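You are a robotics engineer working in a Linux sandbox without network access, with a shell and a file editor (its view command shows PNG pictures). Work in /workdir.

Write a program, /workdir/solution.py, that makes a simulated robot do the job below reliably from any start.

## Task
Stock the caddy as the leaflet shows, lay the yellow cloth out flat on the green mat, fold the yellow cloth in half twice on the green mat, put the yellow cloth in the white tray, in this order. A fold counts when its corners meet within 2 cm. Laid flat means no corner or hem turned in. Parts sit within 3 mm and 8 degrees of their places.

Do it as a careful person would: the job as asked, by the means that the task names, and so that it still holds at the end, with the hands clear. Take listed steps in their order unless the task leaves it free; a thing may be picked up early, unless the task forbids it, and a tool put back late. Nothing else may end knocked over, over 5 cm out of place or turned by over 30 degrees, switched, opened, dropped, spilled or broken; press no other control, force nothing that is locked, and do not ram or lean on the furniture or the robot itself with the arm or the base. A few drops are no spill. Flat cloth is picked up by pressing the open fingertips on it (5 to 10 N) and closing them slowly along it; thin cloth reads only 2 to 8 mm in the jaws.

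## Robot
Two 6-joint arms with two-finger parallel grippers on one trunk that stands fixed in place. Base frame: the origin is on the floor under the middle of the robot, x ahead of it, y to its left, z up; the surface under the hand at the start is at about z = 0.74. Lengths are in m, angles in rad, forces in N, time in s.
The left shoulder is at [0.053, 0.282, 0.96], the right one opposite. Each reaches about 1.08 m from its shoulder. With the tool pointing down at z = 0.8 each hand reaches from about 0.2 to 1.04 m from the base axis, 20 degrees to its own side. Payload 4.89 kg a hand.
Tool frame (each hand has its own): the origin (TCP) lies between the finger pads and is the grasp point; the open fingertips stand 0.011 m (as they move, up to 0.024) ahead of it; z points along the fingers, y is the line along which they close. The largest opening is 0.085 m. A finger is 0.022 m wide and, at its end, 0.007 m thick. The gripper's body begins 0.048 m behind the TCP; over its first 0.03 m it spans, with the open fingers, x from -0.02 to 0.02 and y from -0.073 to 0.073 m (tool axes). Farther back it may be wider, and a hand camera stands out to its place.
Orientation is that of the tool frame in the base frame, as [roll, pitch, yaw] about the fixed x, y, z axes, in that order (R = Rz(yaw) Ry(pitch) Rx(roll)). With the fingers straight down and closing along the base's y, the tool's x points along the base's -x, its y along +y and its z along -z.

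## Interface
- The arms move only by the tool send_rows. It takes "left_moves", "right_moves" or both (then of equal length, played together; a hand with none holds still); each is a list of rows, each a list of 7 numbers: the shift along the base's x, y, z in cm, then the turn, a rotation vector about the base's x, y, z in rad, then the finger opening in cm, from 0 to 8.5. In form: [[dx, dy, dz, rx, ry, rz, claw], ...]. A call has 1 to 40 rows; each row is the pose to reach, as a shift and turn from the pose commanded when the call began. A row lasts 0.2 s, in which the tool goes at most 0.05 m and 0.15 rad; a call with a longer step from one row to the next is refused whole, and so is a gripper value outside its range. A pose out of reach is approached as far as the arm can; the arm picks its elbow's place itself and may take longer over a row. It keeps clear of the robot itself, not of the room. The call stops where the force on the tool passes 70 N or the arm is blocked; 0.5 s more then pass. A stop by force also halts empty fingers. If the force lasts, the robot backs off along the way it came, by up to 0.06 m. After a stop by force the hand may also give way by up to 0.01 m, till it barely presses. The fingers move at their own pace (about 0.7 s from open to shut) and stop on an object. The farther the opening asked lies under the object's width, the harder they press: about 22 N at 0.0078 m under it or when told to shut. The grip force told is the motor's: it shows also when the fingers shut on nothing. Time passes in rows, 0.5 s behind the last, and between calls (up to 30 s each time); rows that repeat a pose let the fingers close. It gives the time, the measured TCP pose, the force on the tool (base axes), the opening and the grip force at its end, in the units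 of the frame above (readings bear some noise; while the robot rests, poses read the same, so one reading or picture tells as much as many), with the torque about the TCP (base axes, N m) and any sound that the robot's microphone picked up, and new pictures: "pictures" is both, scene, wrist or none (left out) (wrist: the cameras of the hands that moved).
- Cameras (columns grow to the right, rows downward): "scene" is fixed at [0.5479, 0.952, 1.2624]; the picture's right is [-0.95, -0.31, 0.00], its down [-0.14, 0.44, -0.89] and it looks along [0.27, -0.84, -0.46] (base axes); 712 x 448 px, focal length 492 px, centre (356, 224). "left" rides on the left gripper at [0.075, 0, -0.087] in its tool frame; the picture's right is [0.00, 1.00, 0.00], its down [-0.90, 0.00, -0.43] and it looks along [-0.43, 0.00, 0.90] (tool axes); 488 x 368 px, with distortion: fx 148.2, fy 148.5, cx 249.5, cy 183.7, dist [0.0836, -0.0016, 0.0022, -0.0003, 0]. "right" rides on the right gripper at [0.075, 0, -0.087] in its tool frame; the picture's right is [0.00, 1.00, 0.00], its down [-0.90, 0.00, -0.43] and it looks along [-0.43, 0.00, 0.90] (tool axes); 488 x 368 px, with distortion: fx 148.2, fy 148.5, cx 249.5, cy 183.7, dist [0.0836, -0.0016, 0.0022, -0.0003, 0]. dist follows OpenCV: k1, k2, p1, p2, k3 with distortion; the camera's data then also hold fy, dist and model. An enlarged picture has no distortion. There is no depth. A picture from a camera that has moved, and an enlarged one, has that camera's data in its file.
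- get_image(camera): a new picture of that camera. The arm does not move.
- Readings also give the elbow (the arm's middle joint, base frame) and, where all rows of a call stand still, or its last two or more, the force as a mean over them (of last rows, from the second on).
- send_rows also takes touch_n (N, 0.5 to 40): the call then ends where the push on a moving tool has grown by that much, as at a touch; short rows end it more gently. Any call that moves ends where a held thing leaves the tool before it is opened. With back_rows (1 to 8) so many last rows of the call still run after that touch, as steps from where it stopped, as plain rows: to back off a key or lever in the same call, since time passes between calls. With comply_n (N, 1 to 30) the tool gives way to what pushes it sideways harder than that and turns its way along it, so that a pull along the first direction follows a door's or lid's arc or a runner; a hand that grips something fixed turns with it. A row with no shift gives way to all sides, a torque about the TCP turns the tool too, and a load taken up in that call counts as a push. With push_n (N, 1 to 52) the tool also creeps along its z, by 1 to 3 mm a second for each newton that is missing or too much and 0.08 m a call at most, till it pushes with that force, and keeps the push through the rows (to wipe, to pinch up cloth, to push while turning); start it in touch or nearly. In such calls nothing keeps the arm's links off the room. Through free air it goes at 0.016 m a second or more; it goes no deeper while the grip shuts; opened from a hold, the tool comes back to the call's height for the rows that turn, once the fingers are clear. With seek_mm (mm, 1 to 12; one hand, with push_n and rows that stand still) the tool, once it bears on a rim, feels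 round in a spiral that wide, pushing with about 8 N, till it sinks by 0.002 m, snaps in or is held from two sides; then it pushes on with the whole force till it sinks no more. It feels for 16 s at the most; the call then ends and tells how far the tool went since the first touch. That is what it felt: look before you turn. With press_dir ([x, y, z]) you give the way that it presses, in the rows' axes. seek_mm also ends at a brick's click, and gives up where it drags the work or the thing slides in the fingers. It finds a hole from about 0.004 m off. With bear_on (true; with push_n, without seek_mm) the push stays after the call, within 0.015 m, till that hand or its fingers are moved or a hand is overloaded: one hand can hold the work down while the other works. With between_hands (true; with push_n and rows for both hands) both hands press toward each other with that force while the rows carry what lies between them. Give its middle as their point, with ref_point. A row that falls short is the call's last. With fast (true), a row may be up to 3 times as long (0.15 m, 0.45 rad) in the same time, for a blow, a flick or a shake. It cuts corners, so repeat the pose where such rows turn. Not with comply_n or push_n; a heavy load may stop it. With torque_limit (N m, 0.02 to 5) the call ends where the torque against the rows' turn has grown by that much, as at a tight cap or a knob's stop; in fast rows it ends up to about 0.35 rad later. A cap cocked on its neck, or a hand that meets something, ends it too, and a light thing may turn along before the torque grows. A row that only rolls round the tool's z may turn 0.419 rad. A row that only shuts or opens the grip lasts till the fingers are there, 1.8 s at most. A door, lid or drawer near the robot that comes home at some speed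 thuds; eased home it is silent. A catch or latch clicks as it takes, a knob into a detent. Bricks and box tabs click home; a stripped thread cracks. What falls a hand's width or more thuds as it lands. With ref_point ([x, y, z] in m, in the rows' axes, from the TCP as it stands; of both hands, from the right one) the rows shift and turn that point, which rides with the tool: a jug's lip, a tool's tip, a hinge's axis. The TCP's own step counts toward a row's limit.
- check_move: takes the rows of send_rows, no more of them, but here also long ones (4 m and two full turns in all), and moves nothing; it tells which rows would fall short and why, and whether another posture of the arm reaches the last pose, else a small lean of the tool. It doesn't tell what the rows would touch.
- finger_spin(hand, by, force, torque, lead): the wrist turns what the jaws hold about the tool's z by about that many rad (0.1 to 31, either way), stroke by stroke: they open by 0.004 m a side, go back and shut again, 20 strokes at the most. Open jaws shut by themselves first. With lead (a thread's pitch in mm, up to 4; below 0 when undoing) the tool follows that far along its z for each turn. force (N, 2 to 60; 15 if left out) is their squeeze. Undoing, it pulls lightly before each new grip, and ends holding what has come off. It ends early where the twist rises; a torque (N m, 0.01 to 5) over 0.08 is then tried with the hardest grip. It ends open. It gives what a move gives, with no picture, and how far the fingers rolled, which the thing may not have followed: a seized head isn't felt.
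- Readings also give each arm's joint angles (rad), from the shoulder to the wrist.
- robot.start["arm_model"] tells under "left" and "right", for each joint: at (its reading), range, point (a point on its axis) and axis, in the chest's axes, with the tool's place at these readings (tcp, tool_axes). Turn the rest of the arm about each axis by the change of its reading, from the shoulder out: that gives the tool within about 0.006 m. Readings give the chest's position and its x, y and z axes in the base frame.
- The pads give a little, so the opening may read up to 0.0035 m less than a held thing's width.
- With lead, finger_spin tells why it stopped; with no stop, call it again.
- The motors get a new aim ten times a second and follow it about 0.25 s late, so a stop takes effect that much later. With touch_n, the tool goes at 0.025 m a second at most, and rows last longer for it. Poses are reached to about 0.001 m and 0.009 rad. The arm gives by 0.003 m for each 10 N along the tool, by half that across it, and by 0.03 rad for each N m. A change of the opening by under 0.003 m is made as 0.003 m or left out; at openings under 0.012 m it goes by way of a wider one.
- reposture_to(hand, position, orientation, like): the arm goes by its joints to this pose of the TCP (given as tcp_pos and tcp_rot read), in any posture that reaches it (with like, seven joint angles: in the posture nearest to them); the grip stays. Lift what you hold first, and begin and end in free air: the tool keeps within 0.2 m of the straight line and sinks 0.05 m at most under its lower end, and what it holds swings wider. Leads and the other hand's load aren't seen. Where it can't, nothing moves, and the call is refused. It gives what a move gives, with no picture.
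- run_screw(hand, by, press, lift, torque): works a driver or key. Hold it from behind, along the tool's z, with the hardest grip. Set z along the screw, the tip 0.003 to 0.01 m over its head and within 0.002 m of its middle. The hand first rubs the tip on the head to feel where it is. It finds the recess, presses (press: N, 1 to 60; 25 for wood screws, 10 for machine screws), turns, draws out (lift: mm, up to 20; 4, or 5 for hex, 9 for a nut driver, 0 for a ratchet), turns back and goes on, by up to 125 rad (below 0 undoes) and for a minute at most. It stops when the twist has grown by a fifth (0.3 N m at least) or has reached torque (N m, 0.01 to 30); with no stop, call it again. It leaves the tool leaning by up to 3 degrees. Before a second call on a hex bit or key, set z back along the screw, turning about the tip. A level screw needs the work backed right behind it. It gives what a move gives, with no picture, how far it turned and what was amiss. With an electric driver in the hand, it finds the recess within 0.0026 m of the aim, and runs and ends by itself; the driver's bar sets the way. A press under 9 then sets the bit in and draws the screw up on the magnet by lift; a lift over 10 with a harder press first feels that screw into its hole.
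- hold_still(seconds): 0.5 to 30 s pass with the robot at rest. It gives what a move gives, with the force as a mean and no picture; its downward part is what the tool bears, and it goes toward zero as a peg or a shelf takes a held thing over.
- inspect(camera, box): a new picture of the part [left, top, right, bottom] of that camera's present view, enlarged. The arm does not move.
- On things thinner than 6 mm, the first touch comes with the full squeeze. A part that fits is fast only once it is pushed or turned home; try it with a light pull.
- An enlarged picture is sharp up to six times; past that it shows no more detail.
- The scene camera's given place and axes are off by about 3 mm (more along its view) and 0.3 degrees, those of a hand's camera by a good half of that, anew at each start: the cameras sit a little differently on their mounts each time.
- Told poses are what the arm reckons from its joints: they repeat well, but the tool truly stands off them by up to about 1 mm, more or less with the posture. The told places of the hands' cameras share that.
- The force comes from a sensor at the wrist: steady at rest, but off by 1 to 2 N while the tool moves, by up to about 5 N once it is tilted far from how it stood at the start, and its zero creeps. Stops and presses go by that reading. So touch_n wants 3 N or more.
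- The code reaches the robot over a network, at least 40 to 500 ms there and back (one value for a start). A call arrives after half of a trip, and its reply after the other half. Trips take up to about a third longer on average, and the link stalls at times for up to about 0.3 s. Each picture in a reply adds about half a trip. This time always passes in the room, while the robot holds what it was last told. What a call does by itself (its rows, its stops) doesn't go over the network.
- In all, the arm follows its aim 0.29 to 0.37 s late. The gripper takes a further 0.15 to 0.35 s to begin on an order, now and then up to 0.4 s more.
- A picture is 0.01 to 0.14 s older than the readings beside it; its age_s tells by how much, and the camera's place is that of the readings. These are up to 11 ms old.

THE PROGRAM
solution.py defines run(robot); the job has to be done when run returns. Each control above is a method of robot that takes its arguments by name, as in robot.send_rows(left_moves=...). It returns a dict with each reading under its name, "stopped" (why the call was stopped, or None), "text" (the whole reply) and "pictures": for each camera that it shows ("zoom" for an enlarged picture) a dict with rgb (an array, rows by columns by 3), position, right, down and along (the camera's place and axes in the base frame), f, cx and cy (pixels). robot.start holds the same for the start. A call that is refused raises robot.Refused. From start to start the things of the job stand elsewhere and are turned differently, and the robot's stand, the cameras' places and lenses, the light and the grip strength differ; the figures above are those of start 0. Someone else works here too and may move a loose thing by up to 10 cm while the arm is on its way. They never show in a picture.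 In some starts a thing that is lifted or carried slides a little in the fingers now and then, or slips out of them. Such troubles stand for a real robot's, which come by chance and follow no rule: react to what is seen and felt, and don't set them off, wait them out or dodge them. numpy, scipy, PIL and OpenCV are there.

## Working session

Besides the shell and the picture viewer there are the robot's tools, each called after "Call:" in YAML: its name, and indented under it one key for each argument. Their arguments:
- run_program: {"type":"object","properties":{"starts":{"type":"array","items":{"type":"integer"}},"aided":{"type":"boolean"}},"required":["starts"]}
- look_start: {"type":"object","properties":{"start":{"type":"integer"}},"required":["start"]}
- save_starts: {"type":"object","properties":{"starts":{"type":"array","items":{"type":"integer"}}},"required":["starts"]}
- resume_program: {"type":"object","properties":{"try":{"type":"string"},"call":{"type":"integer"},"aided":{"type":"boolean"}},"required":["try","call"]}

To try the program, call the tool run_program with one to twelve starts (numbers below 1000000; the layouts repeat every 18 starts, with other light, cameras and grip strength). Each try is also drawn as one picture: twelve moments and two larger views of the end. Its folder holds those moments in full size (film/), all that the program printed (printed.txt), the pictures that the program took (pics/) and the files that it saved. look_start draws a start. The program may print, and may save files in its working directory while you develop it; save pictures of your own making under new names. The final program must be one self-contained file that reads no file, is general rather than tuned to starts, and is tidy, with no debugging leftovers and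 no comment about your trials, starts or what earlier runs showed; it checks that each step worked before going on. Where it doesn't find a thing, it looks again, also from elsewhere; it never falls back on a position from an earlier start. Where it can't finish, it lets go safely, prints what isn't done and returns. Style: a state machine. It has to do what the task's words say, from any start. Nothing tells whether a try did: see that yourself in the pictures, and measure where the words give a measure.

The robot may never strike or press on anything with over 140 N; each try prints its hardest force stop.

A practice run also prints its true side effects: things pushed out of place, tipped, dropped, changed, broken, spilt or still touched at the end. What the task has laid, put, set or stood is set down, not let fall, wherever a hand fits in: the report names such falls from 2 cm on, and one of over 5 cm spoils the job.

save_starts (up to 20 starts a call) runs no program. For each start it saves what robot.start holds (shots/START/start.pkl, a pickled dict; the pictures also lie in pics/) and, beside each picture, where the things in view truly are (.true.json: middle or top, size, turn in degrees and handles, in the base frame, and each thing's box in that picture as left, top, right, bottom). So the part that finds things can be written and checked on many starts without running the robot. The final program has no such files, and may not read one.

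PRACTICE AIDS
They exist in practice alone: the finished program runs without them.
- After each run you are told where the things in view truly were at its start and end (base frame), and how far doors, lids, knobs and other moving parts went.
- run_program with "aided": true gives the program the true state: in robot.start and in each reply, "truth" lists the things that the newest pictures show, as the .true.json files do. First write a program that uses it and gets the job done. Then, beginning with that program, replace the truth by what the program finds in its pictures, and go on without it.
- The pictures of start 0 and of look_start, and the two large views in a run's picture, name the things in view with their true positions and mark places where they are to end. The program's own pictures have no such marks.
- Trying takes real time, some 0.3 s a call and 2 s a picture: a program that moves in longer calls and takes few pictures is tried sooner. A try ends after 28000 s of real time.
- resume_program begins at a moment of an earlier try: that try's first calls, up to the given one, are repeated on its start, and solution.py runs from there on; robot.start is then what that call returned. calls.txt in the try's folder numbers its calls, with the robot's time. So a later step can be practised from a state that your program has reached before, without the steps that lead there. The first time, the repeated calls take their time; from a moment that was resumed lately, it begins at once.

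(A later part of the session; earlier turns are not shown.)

```bash
cd /workdir; cat src/cloth.py
```

```text
class ClothWork:
    """The states in which the cloth is spread, folded and put away. Each one returns the next.

    A pinch from above creases a corner for good, so corners are taken only where they overhang the bench's edge.
    """

    TRAIL = heading(-0.35)      # the way in which the cloth is first drawn over the edge

    def __init__(self, rig):
        self.rig, self.hands = rig, Hands(rig)
        self.mat = self.edge = self.tray = self.sheet = self.creased = None
        self.trail_yaw, self.pinches, self.pulled, self.done = 0.0, 0, False, 0
        self.slant = {}     # for each hand, the angle between its fingers and the hem that trailed its corner

    def missing(self):
        return ["laying the cloth out flat", "folding it twice", "putting it in the tray"][self.done:]

    def begin(self):
        """Finds the mat, the bench's edge and the tray."""
        hands = self.hands
        hands.go(right=[hands.park("right")])
        for x, y in ((0.78, 0.0), (0.84, -0.08), (0.74, 0.1)):
            view = hands.look("left", vec(x, y, 1.07), 0.1, (x - 0.22, y - 0.27), (x + 0.3, y + 0.27), "mat")
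            found = find_mat(view, self.rig.palette["left"])
            if found:
                break
        else:
            raise Failure("the mat doesn't show")
        self.mat, self.edge = found
        hands.wall = self.mat[1] - 0.55
        log('BENCH', self.mat, self.edge, true_thing(self.rig, 'green mat'))  #dbg
        hands.go(left=[hands.park("left")])
        self.find_tray()
        return self.pick_up

    def find_tray(self):
        guess = self.tray.middle if self.tray else self.mat + (0.17, -0.33)
        for offset in ((0, 0), (0.05, -0.08), (-0.08, 0.08)):
            low, high = guess + offset - 0.25, guess + offset + 0.25
            view = self.hands.look("right", at(guess + offset - (0.09, 0), 1.0), 0.35, low, high, "findtray")
            tray = Tray(view, self.rig.palette["right"], low, high)
            log('TRAY', tray.score, tray.middle, tray.yaw, true_thing(self.rig, 'white tray'))  #dbg
            if tray.score > 0.4:
                self.tray = tray
                return tray
        raise Failure("the tray doesn't show")

    def find_cloth(self):
        """The cloth's outline from close above, wherever it lies beside the caddy."""
        low, high = (self.edge - 0.08, self.mat[1] - 0.7), self.mat + (0.35, 0.22)
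        for y in (-0.22, -0.42, 0.0):
            try:
                place = vec(self.edge + 0.15, self.mat[1] + y, 1.1)
                points = self.hands.outline("right", place, 0.15, low, high, "seek").points
                near, far = points.min(0) - 0.04, points.max(0) + 0.04
                return self.hands.outline("right", at((near + far) / 2 - (0.04, 0), 1.0), 0.2, near, far, "heap")
            except Failure as why:
                trouble = why
        raise trouble

    def hem_spots(self, outline):
        """Spots on a hem a little way from a corner, as (flaw, place, yaw, bearing of the farthest corner)."""
        for corner in outline.corners():
            for way in (1, -1):
                for distance in (74, 59):
                    point, along, _ = outline.line(corner.index, way, distance - 24, distance + 25)
                    inward, yaw = way * across(along), wrap(bearing(along) - QUARTER, math.pi)
                    point = point + (0.013 + 0.004 * (self.pinches % 3)) * inward
                    fingers = point + np.outer((-0.036, 0.036), along)
                    if (fingers[:, 0].min() > self.edge + 0.006 and self.tray.outside(fingers).min() > 0.02
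                            and point[1] > self.hands.wall + 0.105
                            and self.hands.least_lean("right", at(point, MAT_Z + 0.08), tool(yaw))[0] == 0):
                        rough = outline.line(corner.index, way, 5, distance + 20)[2]
                        away = 0 if self.creased is None else length(corner.tip - self.creased)
                        yield (corner.flaw + rough / 0.001 - distance / 30 - away / 0.02, point, yaw,
                               bearing(0.75 * along + inward))

    def pick_up(self):
        """Pinches a hem near a corner: hung from there, the cloth has one corner lowest and another next."""
        outline = self.find_cloth()
        inner = np.vstack([outline.middle, (outline.middle + outline.points[::20]) / 2])
        middle = math.inf, inner[np.minimum(abs(self.tray.outside(inner)), 0.06).argmax()], 0.0, math.pi
        spots = sorted(self.hem_spots(outline), key=lambda spot: spot[0]) or [middle]
        flaw, point, yaw, farthest = spots[3 * (self.pinches // 2) % len(spots)]
        flips = [y for y in (yaw, wrap(yaw + math.pi)) if abs(y) < 2.6]
        yaw = min(flips, key=lambda y: abs(wrap(y + bearing(-self.TRAIL) - farthest - 0.5)))
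        log('HEM', flaw, point, yaw, farthest, outline.corners())  #dbg
        self.pinches += 1
        self.hands.pinch(right=(point, yaw))
        self.creased = None
        self.trail_yaw = wrap(yaw + bearing(-self.TRAIL) - farthest)
        return self.first_corner

    def take_corner(self, holder, taker, y, least):
        """Pulls the cloth until its trailing corner just overhangs, and takes that with the other hand.

        Tells whether it did: the corner has to lie open, and at least `least` from the holding hand.
        """
        hands, side = self.hands, SIDES[taker]
        held = side * hands.tip(holder)[1]

        def pull(distance):
            way = unit(hands.tip(holder)[:2] - tip)
            goal = hands.tip(holder) + at(way, 0) * distance / max(way[0], 0.6)
            goal[1] = min(goal[1], self.mat[1] + 0.145)     # clear of the caddy
            hands.go(**{holder: [(goal, self.rig.rot(holder))]}, step=0.02)

        dragged = False
        for _ in range(24):
            place = vec(self.edge - 0.09, side * max(side * y + 0.02, min(held + 0.1, -0.02)), 0.87)
            low, high = (self.edge - 0.13, y - 0.18), (self.edge + 0.1, y + 0.18)
            outline = hands.outline(taker, place, 0.35, low, high, "trail" + taker)
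            tip = outline.points[outline.points[:, 0].argmin()]
            overhang, y = self.edge - tip[0], tip[1]
            corner = outline.corner_near(tip)
            square = 1.12 < corner.angle < 1.95 and corner.blunt < 0.006 and abs(corner.tip[0] - tip[0]) < 0.01
            ready = square and 0.022 < self.edge - corner.tip[0] < 0.053
            log('overhang', overhang, y, corner)  #dbg
            if overhang > (0.046 if ready else 0.022):      # a tip that droops looks blunt until it is drawn up
                pull(max(0.6 * (overhang - 0.04), 0.006 if ready else 0.009))
            elif square and not (ready or dragged) and overhang > -0.035:
                dragged, shift = True, vec(overhang - 0.038, 0)
                band = outline.points[abs(outline.points[:, 0] - tip[0] - 0.05) < 0.002]
                hands.go(**{holder: [(hands.tip(holder) + at(shift, 0), self.rig.rot(holder))]}, step=0.02)
                hands.drag(taker, (band.min(0) + band.max(0)) / 2, shift)
            else:
                break
        distance, y = length((corner.tip if ready else tip) - hands.tip(holder)[:2]), corner.tip[1]
        log('CORNER', corner, distance)  #dbg
        if distance < least - 0.025:
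            raise Failure("the cloth hangs bunched")
        if ready and (distance < least or side * (y - hands.tip(holder)[1]) < -0.085):
            return False
        if ready:
            self.slant[taker] = abs(bearing(hands.tip(holder)[:2] - corner.tip))
            log('SLANT', self.slant[taker])  #dbg
            body = outline.points[outline.points[:, 0] < self.edge - 0.006, 1].mean()
            hands.take_overhang(self.edge, comb=max(overhang - 0.034, 0),
                                **{taker: (y + np.clip(body - y, -0.006, 0.006), QUARTER)})
            if self.rig.width(taker) < hands.DOUBLED:
                return True
            hands.release(taker)
        pull(0.05)          # the bench's edge opens a tip that is turned under
        return False

    def first_corner(self):
        """Trails the hanging cloth over the bench's edge, where the left hand takes its last corner."""
        hands = self.hands
        start = vec(self.edge - 0.06, 0.1)
        hands.go(right=[(at(hands.tip("right"), 1.1), tool(hands.yaw["right"]))])
        for twist in (0.0, 0.9, -0.9, 1.8, -1.8):
            hands.go(right=hands.swivel("right", at(start + 0.14 * self.TRAIL, 1.16), wrap(self.trail_yaw + twist)))
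            marks = ((0, 1.16, 0), (0, 0.97, 0), (0.2, 0.8, 0.3), (0.27, 0.775, 0.6))
            hands.go(right=[(at(start + run * self.TRAIL, z), leaned(tool(hands.yaw["right"]), (0, 1), lean))
                            for run, z, lean in marks], step=0.035)
            if self.take_corner("right", "left", start[1] - 0.04, SIDE):
                self.pinches = 0
                return self.second_corner
            hands.go(left=[hands.park("left")])
        raise Failure("no corner trails open")

    def second_corner(self):
        """Stretches the cloth from the pinch to that corner and trails it again: a corner next to it comes last."""
        hands = self.hands
        middle, turned = hands.join(0.35, 0.35)
        hands.span -= 0.02
        hands.yaw = {"left": 0.0, "right": max(hands.yaw["right"] - turned, -hands.YAW_LIMIT)}
        turned = min(turned, 1.2)
        hands.pair((middle, 0.1, 0), turned=turned)

        def mark(x, height, lean=0.0):
            return vec(self.edge + x, self.mat[1] - 0.08), height, lean

        hands.pair(mark(0.08, 0.29), turned=turned / 2)
        hands.stretch(mark(0.08, 0.29), 0.4)
        log('SPAN PC', hands.span); hands.side('hangCP')  #dbg
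        depth = SIDE ** 2 / max(hands.span + 0.025, SIDE + 0.005)
        hands.pair(mark(-0.07, 0.29), mark(-0.07, 0.08), mark(0.05, 0.06), mark(depth - 0.12, 0.02, -0.3), step=0.035)
        y = hands.tip("left")[1] - math.sqrt(SIDE ** 2 - depth ** 2)
        hands.release("right", opening=0.03)
        if not self.take_corner("left", "right", y, 0.7 * SIDE):
            raise Failure("the second corner doesn't trail open")
        return self.third_corner

    def lift_hem(self, taker, *inward):
        """Lifts the two corners that are held, and tells whether they are the ends of a hem."""
        hands = self.hands
        lifts = {hand: [(hands.tip(hand) + 0.07 * UP, self.rig.rot(hand))] for hand in HANDS}
        lifts[taker] = [(hands.tip(taker) + (0.03, 0, 0.07), leaned(tool(QUARTER), (1, 0), 0.6))]
        hands.go(**lifts)
        _, turned = hands.join(*inward)
        hands.span = min(hands.span - 0.02, 0.225)
        middle = vec(self.edge + 0.11, self.mat[1] - 0.03)
        hands.pair((middle, 0.2, 0), turned=turned / 2)
        taut = hands.stretch((middle, 0.33, 0), SIDE)
        log('SPAN', hands.span, taut); hands.side('hang' + taker)  #dbg
        hands.span -= 0.007
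        return taut and hands.span > SIDE - 0.065

    def third_corner(self):
        """The first corner may be twisted by now, so the left hand changes it for the one under the second."""
        hands, slant = self.hands, -0.9
        self.lift_hem("right", 0.35, 0.35)
        way, goal = heading(slant), vec(self.edge - 0.042, max(self.mat[1], 0.0))
        marks = ((-0.1, 0.33, 0), (-0.07, 0.26, 0), (0.035, 0.19, 0), (0.14, 0.12, 0), (0.275, 0.03, -0.2))
        hands.pair(*[(goal + run * way + across(way) * hands.span / 2, height, lean) for run, height, lean in marks],
                   turned=slant, step=0.035)
        hands.release("left", opening=0.03)
        if not self.take_corner("right", "left", goal[1], 0.75 * SIDE):
            raise Failure("the third corner doesn't trail open")
        hands.yaw["right"] = -QUARTER
        return self.lay_out

    def lay_out(self):
        """Lifts the cloth by that hem and lays it on the mat, from the far side to the near."""
        hands = self.hands
        if not self.lift_hem("left", *np.clip((QUARTER - self.slant["left"], self.slant["right"]), 0.5, 0.8)):
            raise Failure("the hands don't hold the two ends of a hem")

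        def mark(x, height, lean):
            return self.mat + (x, 0), height, lean

        hands.pair(mark(0.02, 0.33, 0.3), mark(0.18, 0.315, 0.6), step=0.03, hold=3)
        hands.pair(mark(0.17, 0.28, 0.6), mark(0.02, 0.135, 0.6), mark(-0.09, 0.03, 0.75), mark(-0.135, 0.014, 0.8),
                   step=0.035)
        for h in HANDS: hands.close(h, 'laid')  #dbg
        hands.release(*HANDS)
        return self.check_flat

    def measure(self, x, width, depth, tag=""):
        """Looks at the cloth on the mat around `x`. It has to be a clean sheet within these limits along y and x."""
        hands, (low, high) = self.hands, np.transpose([width, depth] * 2)
        hands.go(right=[hands.park("right")])
        for place in (vec(x - 0.03, self.mat[1], 1.04), vec(x + 0.05, self.mat[1] + 0.06, 1.06)):
            points = hands.outline("left", place, 0.1, (self.edge - 0.06, self.mat[1] - 0.24), self.mat + 0.21).points
            outline = hands.outline("left", place, 0.1, points.min(0) - 0.02, points.max(0) + 0.02, tag)
            self.sheet = sheet = Sheet(outline)
            truth(self.rig, tag); log('SHEET', sheet)  #dbg
            if np.all((low < sheet.lengths) & (sheet.lengths < high)) and sheet.rough < 0.003:
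                if not outline.stray_edge():
                    return sheet
                break
        raise Failure("the cloth doesn't lie as it should")

    def check_flat(self):
        """Looks at the spread cloth and smooths out curled corners."""
        hands, limits = self.hands, (self.mat[0], (0.28, 0.31), (0.28, 0.31))
        sheet = self.measure(*limits, "flat")
        curled = [key for key in sheet.turned_in if sheet.gap[key] < 0.014]
        for key in curled:
            hand, other = HANDS[::key[1]]
            hands.go(**{other: [hands.park(other)]})
            hands.unfurl(hand, sheet.corner[key], unit(sheet.corner[key] - sheet.middle))
        if curled:
            sheet = self.measure(*limits, "wiped")
        if np.any(np.abs([*sheet.corner.values()] - self.mat) > MAT_HALF + 0.003):
            raise Failure("the cloth lies partly off the mat")
        if sheet.turned_in:
            self.creased = sheet.corner[sheet.turned_in[0]]
            raise Failure("a corner is turned in")
        self.done = 1
        return self.fold_once

    def fold_once(self):
        """Lifts the cloth by its middle line and lays it doubled, one end just over the bench's edge."""
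        hands, corner = self.hands, self.sheet.corner
        half = SIDE / 2 - 0.002     # from the far corners, as slack gathers at the near
        ends = {hand: corner[1, side] + half * unit(corner[-1, side] - corner[1, side]) for hand, side in SIDES.items()}
        line = unit(ends["left"] - ends["right"])
        yaw = -QUARTER
        hands.go(**{hand: [(at(ends[hand], 0.9), tool(yaw))] for hand in HANDS})
        hands.pinch(**{hand: (ends[hand] - side * 0.013 * line, yaw + bearing(line) - QUARTER)
                       for hand, side in SIDES.items()})
        middle, _ = hands.join(0, 0)
        hands.yaw = {hand: yaw for hand in HANDS}
        hands.span -= 0.005
        hands.stretch((middle - (0.02, 0), 0.18, 0), SIDE - 0.01)
        log('SPAN F', hands.span)  #dbg

        def mark(y, height, lean):
            return vec(self.edge + SIDE / 2 - 0.023, self.mat[1] - y), height, lean

        hands.pair(mark(0.0, 0.18, 0), turned=-yaw / 2)
        hands.pair(mark(-0.11, 0.17, 0.2), turned=-yaw, hold=2)
        hands.pair(mark(-0.1, 0.125, 0.3), mark(0.0, 0.035, 0.6), mark(0.04, 0.016, 0.7), turned=-yaw, step=0.025)
        hands.release(*HANDS)
        hands.pair(mark(0.0, 0.2, 0), turned=-yaw / 2)
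        return self.fold_twice

    def fold_twice(self):
        """Takes the overhanging end, both layers, and carries it over onto the far end."""
        hands = self.hands
        sheet = self.measure(self.edge + 0.12, (0.137, 0.155), (0.28, 0.312), "fold1")
        if max(sheet.gap[1, 1], abs(sheet.lengths[1] - sheet.lengths[3])) > 0.0085 or sheet.gap[-1, 1] > 0.011:
            raise Failure("the corners of the first fold don't meet")
        corner = sheet.corner
        near, far = ([corner[end, side] for side in (1, -1)] for end in (-1, 1))
        overhang = self.edge - np.array(near)[:, 0]
        log('OVER', overhang)  #dbg
        if overhang.min() < 0.011 or overhang.max() > 0.036:
            raise Failure("the fold's end doesn't overhang as it should")
        hands.go(left=[(vec(self.edge - 0.05, near[0][1] + 0.08, 0.9), tool())])
        hands.take_overhang(self.edge, 0.15, **{hand: (corner[-1, side][1] - side * 0.015, -side * QUARTER)
                                                for hand, side in SIDES.items()})
        if self.rig.width("left") > 0.006:
            raise Failure("the corners are curled up in the jaws")
        start = hands.join(0.15, 0.15)[0]
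        turned = sum(bearing(left - right) - QUARTER for left, right in (near, far))
        flap = max(overhang.mean(), SIDE + self.edge - np.mean(far, 0)[0] - 0.006)      # it looks shorter if it droops
        goal = np.mean(far, 0) + (-0.0085 - flap, 0.005)        # the top layers will creep back when towed
        for share, height, lean in ((0.13, 0.08, 0.8), (0.4, 0.125, 0.3), (0.68, 0.115, -0.1), (0.89, 0.05, -0.15)):
            hands.pair((start + share * (goal - start), height, lean), turned=share * turned, step=0.02)
        hands.pair((goal, 0.012, -0.1), turned=turned, step=0.02, hold=1)
        hands.go(**{h: [(hands.tip(h) + (0.008, 0, 0), self.rig.rot(h), 0.018)] for h in HANDS}, hold=1)
        hands.go(**{h: [(hands.tip(h) + away, self.rig.rot(h)) for away in ((0.025, 0, 0.002), (0.03, 0, 0.07))]
                    for h in HANDS}, step=0.01)
        return self.check_folds

    def tow_marks(self):
        """The places and heights that lead over the tray's corner, and the hand's lean at the last of them."""
        middle, diagonal = self.tray.middle, self.tray.yaw - QUARTER / 2
        gate = middle - math.sqrt(2) * TRAY_HALF * heading(diagonal)
        wide = np.clip(0.5 * (diagonal - bearing(gate - self.sheet.corner[-1, -1])), 0, 0.35)
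        marks = [at(origin + run * heading(diagonal + veer), TRAY_Z + height) for origin, run, veer, height in (
            (gate, -0.13, wide, 0.02), (gate, -0.035, wide, 0.036), (gate, 0, 0, 0.047), (middle, -0.06, 0, 0.047),
            (middle, 0, 0, 0.04), (middle, 0.055, -0.17, 0.025), (middle, 0.078, -0.17, 0.011))]
        return marks, self.hands.least_lean("right", marks[-1], tool(diagonal - 0.17))[0]

    def pull_tray(self):
        """Draws the tray a little nearer by its front wall."""
        hands, tray = self.hands, self.tray
        ahead, rot = heading(tray.yaw), tool(tray.yaw)
        spot = tray.middle - (TRAY_HALF - 0.035) * ahead
        hands.go(right=[(at(spot, z), rot, 0.07) for z in (0.84, RIM_Z + 0.01)])
        rot = self.rig.rot("right")
        hands.go(right=[(at(spot, TRAY_Z + 0.004), rot)], touch_n=10)
        hands.go(right=[(at(spot - 0.055 * ahead, TRAY_Z + 0.004), rot)], touch_n=20)
        hands.go(right=[(at(spot - 0.04 * ahead, z), rot) for z in (TRAY_Z + 0.006, 0.84)])
        self.pulled = True
        self.find_tray()

    def check_folds(self):
        """The top layers must neither end short of the corner that lies under them nor pass far beyond it."""
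        lowest = self.sheet.corner[1, 1]
        sheet = self.measure(self.edge + 0.2, (0.137, 0.165), (0.137, 0.16), "fold2")
        log('SHORT', sheet.shortfall(1, 1), sheet.corner[1, 1] - lowest)  #dbg
        if max(sheet.shortfall(1, 1), length(sheet.corner[1, 1] - lowest)) > MEETING:
            raise Failure("the corners of the second fold don't meet")
        self.done = 2
        self.hands.go(left=[self.hands.park("left")])
        self.find_tray()
        if self.tow_marks()[1] > 0.6 and not self.pulled:
            self.pull_tray()
        return self.put_away

    def put_away(self):
        """Tows the folded cloth into the tray by the corner at which its outer layer wraps the others."""
        hands, corner = self.hands, self.sheet.corner
        behind = unit(corner[1, 1] - corner[-1, -1])
        spot, rot = corner[-1, -1] + 0.022 * behind, tool(bearing(-behind))
        hands.go(right=[(at(spot, MAT_Z + height), rot, 0.074) for height in (0.1, 0.04, -0.004)], hold=1)
        hands.scrape(["right"], (0.074, 0.059, 0.044, 0.022, 0), 5)
        hands.close('right', 'towgrip'); log('TOWGRIP', self.rig.width('right'), self.tow_marks()[1]); truth(self.rig, 'grip')  #dbg
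        if self.rig.width("right") < 0.0028:
            raise Failure("missed the folded cloth")
        marks = self.tow_marks()[0]
        marks.insert(0, at(spot + 0.02 * unit(unit(marks[0][:2] - spot) - behind), MAT_Z + 0.017))
        path, here, trailer = [], at(spot, MAT_Z), spot + 0.06 * behind
        for mark in marks:
            for place in np.linspace(here, mark, math.ceil(length(mark - here) / 0.014) + 1)[1:]:
                ahead = unit(place[:2] - trailer)
                trailer = place[:2] - 0.06 * ahead
                path.append((place, tool(bearing(ahead))))
            here = mark
        hands.go(right=path, swing=0.1)
        hands.side('tow', ['right']); truth(self.rig, 'tow')  #dbg
        hands.release("right", opening=0.026)
        hands.side('let', ['right']); truth(self.rig, 'let')  #dbg
        ridge, rot = marks[-1] - 0.012 * at(ahead, 0), tool(bearing(across(ahead)))
        hands.go(right=[(ridge + 0.07 * UP, rot, 0.0), (ridge + 0.035 * UP, rot)], hold=1)
        self.rig.move(right=[hands.pose("right", ridge, rot)], touch_n=6)
        hands.side('pat', ['right']); truth(self.rig, 'pat')  #dbg
        hands.go(right=[(ridge + 0.09 * UP, rot)])
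        return self.check_tray

    def check_tray(self):
        """The cloth has to lie inside the rim. Its corners are seen from the open side, where the layers show."""
        hands, tray = self.hands, self.find_tray()
        low, high = tray.middle - 0.16, tray.middle + 0.16
        outline = hands.outline("right", at(tray.middle - (0.09, 0), 0.95), 0.35, low, high, "tray", RIM_Z)
        truth(self.rig, 'tray'); log('INTRAY', tray.outside(outline.points).max())  #dbg
        if tray.outside(outline.points).max() > 0.004:
            raise Failure("the cloth hangs out of the tray")
        aside = at(tray.middle + (0.11, 0) + 0.2 * heading(tray.yaw + 2.25), 0.93)
        sheet = Sheet(hands.outline("right", aside, 0.35, low + 0.02, high - 0.02, "even", TRAY_Z + 0.004), tray.yaw)
        truth(self.rig, 'even'); log('EVEN', sheet, sheet.shortfall(-1, 1))  #dbg
        if sheet.shortfall(-1, 1) > MEETING or outline.stray_edge():
            raise Failure("the folds have come apart")
        self.done = 3
        hands.go(right=[hands.park("right")])
        return None

    def recover(self):
        """Trails what is still held over the bench's edge onto the mat, and clears the hands away."""
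        hands, rig, self.done = self.hands, self.rig, 0
        holder = next((hand for hand in ("right", "left") if hands.holds(hand)), None)
        for hand in HANDS:
            if hand != holder:
                rig.move(**{hand: [(None, None, max(rig.grip[hand], 0.03))]}, hold=1)
            if hands.tip(hand)[2] < 0.85:
                back = rig.pos(hand) - (0.04, 0, 0) * rig.rot(hand)[:, 2]
                rig.move(**{hand: [(back, None, None), (back + 0.1 * UP, None, None)]}, step=0.02)
        for hand in HANDS:
            if hand != holder:
                aside = vec(self.edge - 0.06, np.clip(hands.tip(hand)[1] + SIDES[hand] * 0.1, -0.4, 0.4), 0.96)
                hands.go(**{hand: [(aside, tool()), hands.park(hand)]})
        if holder:
            start, end = vec(self.edge - 0.06, -SIDES[holder] * 0.1), self.mat + (0.145, SIDES[holder] * 0.12)
            marks = ((0.3, 1.17), (0, 1.17), (0, 1.0), (0.45, 0.81), (0.8, 0.78), (1, 0.765))
            way = [(at(start + share * (end - start), z), tool()) for share, z in marks]
            hands.go(**{holder: [(at(hands.tip(holder), 1.1), tool()), *way]}, step=0.035)
            hands.release(holder, opening=0.03)
            hands.go(**{holder: [hands.park(holder)]})
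        return self.pick_up if self.tray else self.begin
```

```bash
cd /workdir; cat src/hands.py src/sight.py src/main.py src/res.py src/exp24.py src/clear.py
```

```text
# ---------------------------------------------------------------- handling cloth

class Hands:
    """The moves by which the hands handle cloth. Places are those of the fingertips."""

    LAYER = 0.0008          # jaws that read more than this hold cloth
    DOUBLED = 0.00225       # and more than this, two layers of it
    YAW_LIMIT = 2.1

    def __init__(self, rig):
        self.rig = rig
        self.yaw = {hand: 0.0 for hand in HANDS}
        self.inward = {hand: 0.0 for hand in HANDS}     # how far the fingers of a pair swing toward each other
        self.span = 0.0
        self.wall = -math.inf       # the least y that a forearm may go to

    def tip(self, hand):
        return self.rig.pos(hand) + TIP * self.rig.rot(hand)[:, 2]

    def holds(self, hand):
        return self.rig.grip[hand] == 0 and self.rig.width(hand) > self.LAYER

    def least_lean(self, hand, tip, rot):
        """How far the hand has to lean outward from `rot` to reach `tip`, and the orientation it then has."""
        for angle in np.arange(0, 1.0, 0.02):
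            tilted = leaned(rot, (tip - self.rig.shoulder[hand])[:2], angle)
            if self.rig.reaches(hand, tip - TIP * tilted[:, 2], tilted):
                return angle, tilted
        return math.inf, rot

    def pose(self, hand, tip, rot, opening=None):
        rot, rig = self.least_lean(hand, tip, rot)[1], self.rig
        for _ in range(25):
            if rig.shoulder[hand][1] + rig.wrist(hand, tip - TIP * rot[:, 2], rot)[0][1] < self.wall:
                rot = leaned(rot, (0, -1), 0.02)
        return tip - TIP * rot[:, 2], rot, opening

    def move(self, **orders):
        """Rig.move, which fails where a hand is stopped, falls short or loses its cloth."""
        holders = [hand for hand in HANDS if self.holds(hand)]
        stop = self.rig.move(**orders)
        if stop:
            raise Failure(stop)
        for hand in HANDS:
            if hand in holders and self.rig.grip[hand] == 0 and not self.holds(hand):
                raise Failure(f"the cloth slipped from the {hand} hand")
            goal = orders[hand][-1][0] if hand in orders else None
            if goal is not None and length(goal - self.rig.pos(hand)) > 0.012:
                raise Failure(f"the {hand} hand fell short")

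    def go(self, **orders):
        """Takes left= and right= lists of (place, orientation[, opening])."""
        for hand in HANDS:
            if hand in orders:
                orders[hand] = [self.pose(hand, *mark) for mark in orders[hand]]
        self.move(**orders)

    def swivel(self, hand, place, yaw, opening=None):
        """Marks that take an upright hand to a place and a yaw, turning by way of the front."""
        start, before = self.tip(hand), self.yaw[hand]
        self.yaw[hand] = yaw = float(np.clip(yaw, -self.YAW_LIMIT, self.YAW_LIMIT))
        return [((start + place) / 2, tool((before + yaw) / 2), opening), (place, tool(yaw))]

    def park(self, hand):
        self.yaw[hand] = 0.0
        return resting_place(hand), tool(), OPEN

    def look(self, hand, place, pitch, low, high, tag=""):
        self.yaw[hand] = 0.0
        self.go(**{hand: [(place, tool(0, pitch), OPEN)]}, hold=1)
        view = self.rig.zoom(hand, box_points(low, high, MAT_Z), tag)
        truth(self.rig)  #dbg
        return view

    def outline(self, hand, place, pitch, low, high, tag="", level=MAT_Z + 0.001):
        chart = Chart(self.look(hand, place, pitch, low, high, tag), low, high, level)
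        return Outline(chart, self.rig.palette[hand])

    def scrape(self, hands, openings, force):
        """Presses the fingertips down and closes them along what they bear on, from one opening to the next."""
        for stage, opening in enumerate(openings):
            for _ in range(3):
                rows = [(None, None, opening)] * (2 if stage else 5)
                if not self.rig.move(**{hand: rows for hand in hands}, grip_step=0.009, push_n=force, press_dir=DOWN):
                    break

    def pinch(self, **spots):
        """Presses open fingertips on the cloth at each (place, yaw) and closes them, which raises a ridge."""
        opening, ways = 0.044, {}
        for hand, (point, yaw) in spots.items():
            ways[hand] = [(at(point, MAT_Z + height), tool(yaw), opening) for height in (0.08, 0.03, 0.009)]
            self.yaw[hand] = yaw
        self.go(**ways)
        self.scrape(spots, opening * vec(1, 0.6, 0.3, 0), 8)
        self.go(**{hand: [(self.tip(hand) + 0.025 * UP, self.rig.rot(hand))] for hand in spots}, step=0.013)
        log('PINCH', {h: self.rig.width(h) for h in spots})  #dbg
        if any(self.rig.width(hand) < 0.0018 for hand in spots):
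            raise Failure("the pinch raised no ridge")

    def drag(self, hand, spot, shift):
        """Presses the fingertips on the cloth and draws it along."""
        self.go(**{hand: [(at(spot, MAT_Z + height), tool(0, 0.5), 0.016) for height in (0.09, 0.04, 0.014)]}, hold=1)
        self.scrape([hand], [0.016], 5)
        log('DRAG', self.tip(hand), shift)  #dbg
        goal = self.rig.pos(hand) + at(shift, 0)
        self.rig.move(**{hand: [(goal, None, None)]}, step=0.006, hold=1, push_n=5, press_dir=DOWN)
        self.go(**{hand: [(self.tip(hand) + 0.08 * UP, self.rig.rot(hand))]})

    def unfurl(self, hand, corner, outward):
        """Sweeps the fingertips just over the cloth toward a curled corner, and pats that down."""
        rot = tool(wrap(bearing(outward), math.pi))

        def mark(run, height):
            return self.pose(hand, at(corner + run * outward, MAT_Z + height), rot, 0.0)

        self.move(**{hand: [mark(-0.055, 0.12), mark(-0.055, 0.012)]})
        self.rig.move(**{hand: [mark(-0.05, 0.0035), mark(-0.012, 0.0035), mark(-0.008, -0.002)]}, step=0.006, touch_n=5)
        self.move(**{hand: [mark(-0.008, 0.12)]})

    def take_overhang(self, edge, splay=0.0, comb=0.0, **spots):
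        """Grips the cloth by its faces where it overhangs the bench's edge, at each (y, yaw).

        The jaws draw back by `comb` as they close, which straightens a curled tip.
        """
        def orientation(hand, lean):
            return turn(-SIDES[hand] * splay * UP) @ leaned(tool(self.yaw[hand]), (1, 0), lean)

        def pose(hand, lean, gap, z, opening):
            rot = orientation(hand, lean)
            lower_tip = vec(edge - 0.005 - gap - 0.011 * splay, spots[hand][0], z)
            return lower_tip + rot[:, 1] * np.sign(rot[2, 1]) * opening / 2 - rot[:, 2] * fingertip(opening), rot, opening

        def lower_finger(*marks, **options):
            self.move(**{hand: [pose(hand, lean, *mark) for mark in marks] for hand in spots}, **options)

        self.yaw.update({hand: yaw for hand, (_, yaw) in spots.items()})
        lean = next((lean for lean in (1.45, 1.35, 1.25) if len(spots) == 1 and all(
            self.rig.reaches(hand, *pose(hand, lean, 0.05, 0.69, 0.065)[:2]) for hand in spots)), 1.1)
        self.go(**{hand: [(vec(edge - 0.06, y + SIDES[hand] * 0.2 * splay, 0.82), orientation(hand, 0.7), 0.065)]
                   for hand, (y, _) in spots.items()})
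        lower_finger((0.05, 0.75, 0.065), (0.045, 0.693, 0.065), (0, 0.693, 0.065))
        for h in spots: self.close(h, 'under')  #dbg
        lower_finger((0, 0.717, 0.06), (0.45 * comb, 0.732, 0.055), step=0.01, hold=1)
        lower_finger((0.7 * comb, 0.738, 0.03), (0.9 * comb, TABLE_Z, 0.012), hold=1)
        lower_finger((comb, 0.741, 0.0), hold=2)
        for h in spots: self.close(h, 'grip')  #dbg
        lower_finger((0, 0.77, 0.0))
        log('EDGE', {h: self.rig.width(h) for h in spots}, lean, comb)  #dbg
        if not all(self.holds(hand) for hand in spots):
            raise Failure("missed the overhanging cloth")

    def join(self, *inward):
        """Takes the hands as a pair; gives their middle, and how far their line is turned from the y axis."""
        left, right = (self.tip(hand)[:2] for hand in HANDS)
        self.span, self.inward = length(left - right), dict(zip(HANDS, inward))
        return (left + right) / 2, wrap(bearing(left - right) - QUARTER)

    def pair(self, *marks, turned=0.0, **options):
        """Carries the pair through marks of (middle, height over the mat, lean)."""
        spin = turn(turned * UP)
        self.go(**{hand: [(at(middle, MAT_Z + height) + spin @ vec(0, side * self.span / 2, 0),
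                           spin @ leaned(leaned(tool(self.yaw[hand]), (0, -side), self.inward[hand]), (1, 0), lean))
                          for middle, height, lean in marks] for hand, side in SIDES.items()}, **options)

    def stretch(self, mark, limit):
        """Parts the pair until the cloth between them pulls; tells whether it did within `limit`."""
        def tension():
            self.pair(mark, hold=2)
            return (self.rig.force("right") - self.rig.force("left")) @ unit(self.tip("left") - self.tip("right")) / 2

        slack = tension()
        while self.span < limit:
            self.span += 0.007
            if tension() - slack > 1.5:
                return True
        return False

    def release(self, *hands, opening=0.02):
        """Opens the fingers and draws them back and up."""
        self.move(**{hand: [(None, None, opening)] for hand in hands}, hold=1)
        back = {hand: self.tip(hand) - self.rig.rot(hand)[:, 2] * (0.04, 0.04, 0.018) for hand in hands}
        self.go(**{hand: [(back[hand] + lift * UP, self.rig.rot(hand)) for lift in (0, 0.08)] for hand in hands})

    def close(self, hand, tag):  #dbg
        t = self.tip(hand)  #dbg
        self.rig.zoom(hand, box_points(t[:2] - 0.04, t[:2] + 0.04, t[2] - 0.03, t[2] + 0.03), tag); truth(self.rig)  #dbg
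    def side(self, tag, hands=HANDS):  #dbg
        t = np.mean([self.tip(h) for h in hands], 0)  #dbg
        self.rig.zoom('scene', box_points(t[:2] - 0.2, t[:2] + 0.2, 0.7, t[2] + 0.03), tag); truth(self.rig)  #dbg
def truth(rig, tag=None):  #dbg
    c = true_thing(rig, 'yellow cloth')  #dbg
    if c:  #dbg
        p = np.array(c['own_corners']); d = sorted(round(1000 * length(p[i] - p[j])) for i in range(4) for j in range(i))  #dbg
        log('RES ' + tag if tag else '   cloth', d, c['own_corners'], c['lies_open'], c['top_z'])  #dbg


# ---------------------------------------------------------------- the mat, the tray and the cloth in pictures

SIDE = 0.297            # of the cloth
MEETING = 0.018         # how far apart the corners of a fold may be seen to lie
MAT_Z, TRAY_Z, RIM_Z = 0.742, 0.744, 0.765
MAT_HALF = vec(0.19, 0.185)
TRAY_HALF = 0.11


def find_mat(view, palette):
    """The mat's middle and the x of the bench's front edge before it; None where they don't show whole."""
    chart = Chart(view, (0.45, -0.5), (1.25, 0.45), MAT_Z)
    outline = chart.outline(view.sample(chart.points, view.shares["mat"]) > 0.5)
    if outline is None:
        return None
    low, high = np.percentile(outline, (5, 95), axis=0)
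    log('MAT', low, high, high - low)  #dbg
    if np.abs(high - low - 2 * MAT_HALF).max() > 0.015:
        return None
    strip = Chart(view, (low[0] - 0.12, low[1]), (low[0] - 0.008, high[1]), TABLE_Z, 0.0005)
    rise = np.median(ndimage.gaussian_filter1d(palette.tint(strip.rgb)[..., 2], 2, axis=0, order=1), axis=1)
    rise *= ndimage.minimum_filter1d(view.sample(strip.points, view.clear).min(1), 21)
    return ((low + high) / 2, strip.points[rise.argmax(), 0, 0] - 0.002) if rise.max() > 0.02 else None


class Tray:
    """Found by its rim, which is brighter than what lies just outside it."""

    def __init__(self, view, palette, low, high):
        chart = Chart(view, low, high, RIM_Z, 0.0015)
        tint = palette.tint(chart.rgb)
        light = tint[..., 2] + tint[..., 1].clip(-0.1, 0.1)
        seen = view.sample(chart.points, view.clear) > 0.99
        size = light.shape[::-1]
        rim, gap, run = round((TRAY_HALF - 0.0025) / chart.cell), 4, round(1.7 * TRAY_HALF / chart.cell)
        self.score = 0
        for yaw in np.arange(-QUARTER / 2, QUARTER / 2, 0.02):
            warp = cv2.getRotationMatrix2D((size[0] / 2, size[1] / 2), -math.degrees(yaw), 1)
            level, valid = (cv2.warpAffine(np.float32(layer), warp, size) for layer in (light, seen))
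            sides = []
            for axis, way in ((0, 1), (0, -1), (1, 1), (1, -1)):
                step = np.clip(level - np.roll(level, -way * gap, axis), -0.1, 0.12)
                step *= (valid > 0.99) & (np.roll(valid, -way * gap, axis) > 0.99)
                sides.append(np.roll(ndimage.uniform_filter1d(step, run, 1 - axis), -way * rim, axis))
            total = (np.mean(sides, 0) + np.min(sides, 0)) / 0.24
            if total.max() > self.score:
                row, column = np.unravel_index(total.argmax(), total.shape)
                place = cv2.invertAffineTransform(warp) @ vec(column, row, 1)
                self.score, self.middle, self.yaw = float(total.max()), chart.low + place[::-1] * chart.cell, yaw

    def outside(self, points):
        """How far points lie outside its rim."""
        return np.abs((points - self.middle) @ turn(self.yaw * UP)[:2, :2]).max(-1) - TRAY_HALF


def fit_line(points):
    """The middle, the direction and the scatter of points that follow each other along a line."""
    middle = points.mean(0)
    direction = np.linalg.svd(points - middle, full_matrices=False)[2][0]
    direction *= np.sign(direction @ (points[-1] - points[0]))
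    return middle, direction, float(np.std((points - middle) @ across(direction)))


def crossing(p, a, q, b):
    return p + a * ((q - p) @ across(b)) / (a @ across(b))


class Outline:
    """The cloth's outer edge seen from above: a point for each millimetre, counterclockwise."""

    def __init__(self, chart, palette):
        red, blue, light = cv2.split(palette.tint(chart.rgb))
        yellow = (blue < -0.35) & (abs(red - 0.16) < 0.28) & (light > -1.9)
        edge = chart.outline(ndimage.binary_opening(yellow))
        self.area = 0 if edge is None else cv2.contourArea(np.float32(edge), oriented=True)
        if abs(self.area) < 0.004:
            raise Failure("the cloth doesn't show")
        edge = ndimage.gaussian_filter1d(edge if self.area > 0 else edge[::-1], 1.0, axis=0, mode="wrap")
        run = np.r_[0, np.cumsum(np.linalg.norm(np.roll(edge, -1, 0) - edge, axis=1))]
        marks = np.arange(0, run[-1], 0.001)
        self.points = np.stack([np.interp(marks, run[:-1], values, period=run[-1]) for values in edge.T], 1)
        self.area = abs(self.area)
        self.middle = cv2.convexHull(np.float32(self.points))[:, 0].mean(0).astype(float)
        self.chart, self.light = chart, light
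        inside = np.zeros(light.shape, np.uint8)
        cv2.fillPoly(inside, [np.int32((self.points - chart.low)[:, ::-1] / chart.cell)], 1)
        self.depth = ndimage.distance_transform_edt(inside) * chart.cell

    def stray_edge(self):
        """Whether the edge of a layer shows farther in than the corners of a fold may be apart."""
        steepness = ndimage.gaussian_gradient_magnitude(self.light, 1.2)[self.depth > 0.019]
        log('STRAY', np.sort(steepness)[-30:][:1])  #dbg
        return np.count_nonzero(steepness > 0.07) > 30

    def inner_edge(self, tip, outward, along):
        """How far behind a corner's tip the top layer ends. Its edge runs about `along` and shades the layer below."""
        rise = np.dstack(np.gradient(ndimage.gaussian_filter(self.light, 0.6))) @ -outward * (self.depth > 0.003)
        slants, insets = np.arange(-0.2, 0.13, 0.04), np.arange(0, 0.04, 0.0005)
        slant, inset, run = np.meshgrid(slants, insets, np.arange(-0.02, 0.02, 0.001), indexing="ij")
        lines = tip - (inset + slant * run)[..., None] * outward - (0.035 + run)[..., None] * along
        cells = np.moveaxis(lines - self.chart.low, -1, 0) / self.chart.cell
        scores = ndimage.map_coordinates(rise, cells, order=1).mean(2)
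        best = scores.max(0)
        peaks = (best == ndimage.maximum_filter1d(best, 9)) & (best > max(0.02, 0.25 * best.max()))
        log('INNER', ' '.join('%d:%.3f' % (i / 2, best[i]) for i in np.flatnonzero((best == ndimage.maximum_filter1d(best, 9)) & (best > 0.01))))  #dbg
        return (insets - 0.03 * slants[scores.argmax(0)])[peaks].max(initial=0)

    def line(self, index, way, first, last):
        """The line through the stretch that lies from `first` to `last` mm past a point."""
        return fit_line(self.points[(index + way * np.arange(first, last)) % len(self.points)])

    def gap(self, point):
        return float(np.linalg.norm(self.points - point, axis=1).min())

    def corners(self):
        ahead, behind = (np.roll(self.points, shift, 0) - self.points for shift in (-15, 15))
        sine = ahead[:, 0] * behind[:, 1] - ahead[:, 1] * behind[:, 0]
        angle = np.arctan2(sine, (ahead * behind).sum(1)) % (2 * math.pi)
        sharpest = (angle == ndimage.minimum_filter1d(angle, 31, mode="wrap")) & (angle <= max(2.4, angle.min()))
        return [Corner(self, index) for index in np.flatnonzero(sharpest)]

    def corner_near(self, point):
        return min(self.corners(), key=lambda corner: length(corner.tip - point))


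class Corner:
    """A point of an outline. Its flaw tells how unlike a true corner of the cloth it is."""

    def __init__(self, outline, index):
        (p, a, rough_a), (q, b, rough_b) = (outline.line(index, way, 5, 32) for way in (1, -1))
        self.index = index
        self.angle = math.acos(np.clip(a @ b, -1, 1))
        self.tip = crossing(p, a, q, b) if math.sin(self.angle) > 0.3 else outline.points[index]
        self.blunt = outline.gap(self.tip)
        self.flaw = abs(self.angle - QUARTER) / 0.15 + self.blunt / 0.0015 + (rough_a + rough_b) / 0.0006
    def __repr__(s): return f"C({s.tip.round(3)} a{math.degrees(s.angle):.0f} b{s.blunt*1000:.1f} f{s.flaw:.1f})"  #dbg


class Sheet:
    """An outline taken as four sides. Corners go by (1 far or -1 near, 1 left or -1 right)."""

    ROUND = ((1, -1), (1, 1), (-1, 1), (-1, -1))

    def __init__(self, outline, yaw=0.0):
        self.outline = outline
        box = cv2.boxPoints(cv2.minAreaRect(np.float32(outline.points))).astype(float)
        box = sorted(box, key=lambda p: wrap(bearing(p - box.mean(0)) - yaw - QUARTER))
        marks = [np.linalg.norm(outline.points - p, axis=1).argmin() for p in box]
        runs = [(b - a) % len(outline.points) for a, b in zip(marks, np.roll(marks, -1))]
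        if min(runs) < 60:
            raise Failure("the cloth doesn't lie square")
        sides = [outline.line(mark, 1, run // 8, run - run // 8) for mark, run in zip(marks, runs)]
        tips = [crossing(*sides[k - 1][:2], *sides[k][:2]) for k in range(4)]
        self.corner = dict(zip(self.ROUND, tips))
        self.middle = np.mean(tips, 0)
        self.lengths = np.linalg.norm(np.roll(tips, -1, 0) - tips, axis=1)     # far, left, near, right
        self.rough = max(scatter for _, _, scatter in sides)
        self.gap = {key: outline.gap(tip) for key, tip in self.corner.items()}
        self.angle = {key: outline.corner_near(tip).angle for key, tip in self.corner.items()}
        self.turned_in = [key for key in self.ROUND if self.gap[key] > 0.008 or self.angle[key] > 1.95]

    def shortfall(self, end, side):
        """How far the top layer ends short of the others at a corner."""
        tip = self.corner[end, side]
        ways = unit(tip - self.corner[-end, side]), unit(tip - self.corner[end, -side])
        return length([self.outline.inner_edge(tip, *pair) for pair in (ways, ways[::-1])]) - self.gap[end, side] / 2
    def __repr__(s): return f"Sheet({s.middle.round(3)} L{(s.lengths*1000).round()} a{[round(math.degrees(c)) for c in s.angle.values()]} g{np.round(np.array([*s.gap.values()])*1000,1)} r{s.rough*1000:.1f})"  #dbg


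# ---------------------------------------------------------------- the job

PATIENCE = 2400         # seconds after which a failed step is no longer tried anew
PATIENCE = 1250  #dbg


def carry_out(job, refusal):
    """Runs a job's states to their end. A failed state leads to its recovery; tells whether it got there."""
    state, in_a_row, late = job.begin, 0, False
    while state:
        log("STATE", state.__name__, job.rig.last["time"])  #dbg
        if in_a_row > 3 or (late and not in_a_row):
            return False
        try:
            state, in_a_row = state(), 0
        except (Failure, refusal, ValueError) as why:
            print(f"{state.__name__}: {why}")
            log("FAIL", state.__name__, why); Hands(job.rig).side("fail")  #dbg
            if isinstance(why, ValueError): import traceback; log(traceback.format_exc())  #dbg
            state, in_a_row, late = job.recover, in_a_row + 1, job.rig.last["time"] > PATIENCE
    return True


def run(robot):
    rig = Rig(robot)
    jobs = Stocking(rig), ClothWork(rig)
    for job in jobs:
        if not carry_out(job, robot.Refused):
            print("Not done:", ", ".join(step for job in jobs for step in job.missing()))
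            return
    print("All done.")
ARM={'left': {'at': [0.29444, 0.16633, 0.0, 1.68686, 1.85371, 1.5708, 0.29426], 'range': [[-2.96706, 2.96706], [-1.65806, 1.95477], [0.0, 0.0], [0.03491, 2.86234], [-1.15192, 4.76475], [-2.96706, 2.96706], [-3.05433, 3.05433]], 'point': [[0.06, 0.42, 0.0], [0.0199, 0.2879, 0.0], [0.0199, 0.2879, 0.0], [0.1253, 0.3929, 0.4191], [0.4856, 0.2836, 0.3099], [0.4487, 0.1621, 0.3099], [0.5444, 0.133, 0.2099]], 'axis': [[0.0, 0.0, -1.0], [0.2903, 0.9569, 0.0], [0.0, 0.0, 0.0], [0.2903, 0.9569, 0.0], [-0.2903, -0.9569, 0.0], [0.9569, -0.2903, 0.0003], [-0.0003, 0.0001, 1.0]], 'slides': [False, False, False, False, False, False, False], 'tcp': [0.5445, 0.133, 0.0678], 'tool_axes': [[-1.0, 0.0002, -0.0003], [0.0002, 1.0, -0.0001], [0.0003, -0.0001, -1.0]]}, 'right': {'at': [-0.02234, 0.09582, 0.0, 1.85075, 1.94622, 1.57115, -0.02321], 'range': [[-2.96706, 2.96706], [-1.65806, 1.95477], [0.0, 0.0], [0.03491, 2.86234], [-1.15192, 4.76475], [-2.96706, 2.96706], [-3.05433, 3.05433]], 'point': [[0.06, -0.42, 0.0], [0.0631, -0.282, 0.0], [0.0631, -0.282, 0.0], [0.1008, -0.4139, 0.4231], [0.4654, -0.4221, 0.2792], [0.4682, -0.2951, 0.2792], [0.5681, -0.2974, 0.1792]], 'axis': [[0.0, 0.0, 1.0], [0.0224, 0.9998, 0.0], [0.0, 0.0, 0.0], [0.0224, 0.9998, 0.0], [-0.0224, -0.9998, 0.0], [-0.9998, 0.0224, 0.0002], [-0.0002, -0.0003, -1.0]], 'slides': [False, False, False, False, False, False, False], 'tcp': [0.5681, -0.2974, 0.0372], 'tool_axes': [[-1.0, -0.0009, 0.0002], [-0.0009, 1.0, -0.0003], [-0.0002, -0.0003, -1.0]]}}
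def resumed(robot):
    if robot.start.get('time')==0: return robot
    w={h:(0 if robot.start[h+'_grip_width']<0.01 else min(8.5,100*robot.start[h+'_grip_width'])) if h+'_grip_width' in robot.start else 8.5 for h in HANDS}
    r=robot.send_rows(left_moves=[[0,0,0,0,0,0,w['left']]],right_moves=[[0,0,0,0,0,0,w['right']]],pictures='both'); r['arm_model']=ARM
    class R:
        def __getattr__(s,k): return getattr(robot,k)
    rb=R(); rb.start=r
    return rb
def gaps(w,tag):
    c=np.array(w.truth['own_corners']); d=sorted(round(1000*length(c[i]-c[j])) for i in range(4) for j in range(i))
    log('RES',tag,d,w.truth['lies_open']); print(tag,d); return d


def run(robot):
    rig = Rig(robot)
    job = ClothWork(rig)
    rig.learn_colours(); clear_items(rig)
    try:
        print(carry_out(job, robot.Refused))
    except Exception as e:
        import traceback; log(traceback.format_exc()); print(repr(e)[:200])


def clear_items(rig):
    rig.move(left=[(vec(0.7, 0.2, 1.1), tool(), OPEN)])
    rig.zoom('left', box_points((0.5, -0.3), (1.1, 0.7), 0.74))
    T = {t['name']: t for t in rig.robot.start['truth']}; T.update({t['name']: t for t in rig.truth})
    my = T['green mat']['top'][1]; mx = T['green mat']['top'][0]
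    things = [t for n, t in T.items() if n.split()[-1] in ('blower', 'dropper', 'tube', 'loupe', 'pack', 'tub', 'brush')]
    P = lambda t: np.array(t.get('middle') or t.get('centre'))
    k = 0
    for t in sorted(things, key=lambda t: -P(t)[2]):
        p = P(t)
        if p[1] > my + 0.31: continue
        others = np.array([P(o)[:2] for o in things if o is not t and not o.get('gone')])
        yaw = max(np.arange(-1.5, 1.6, 0.25), key=lambda y: min(np.linalg.norm(others - (p[:2] + s * d * across(heading(y))), axis=1).min() for s in (1, -1) for d in (0.04, 0.06)))
        z = max(p[2] + 0.005, 2 * p[2] - 0.74 - 0.04); goal = vec(mx - 0.17 + 0.09 * (k % 3), my + 0.72 + 0.1 * (k // 3)); k += 1; t['gone'] = True
        rig.move(left=[(at(p, 0.95), tool(yaw), 0.075), (at(p, z), None, None), (None, None, 0)], hold=1)
        rig.move(left=[(at(p, z + 0.14), None, None), (at(goal, z + 0.14), tool(), None), (at(goal, z + 0.002), None, None), (None, None, 0.075), (at(goal, 0.95), None, None)])
    rig.move(left=[(vec(0.7, 0.2, 1.05), tool(), OPEN)])
```

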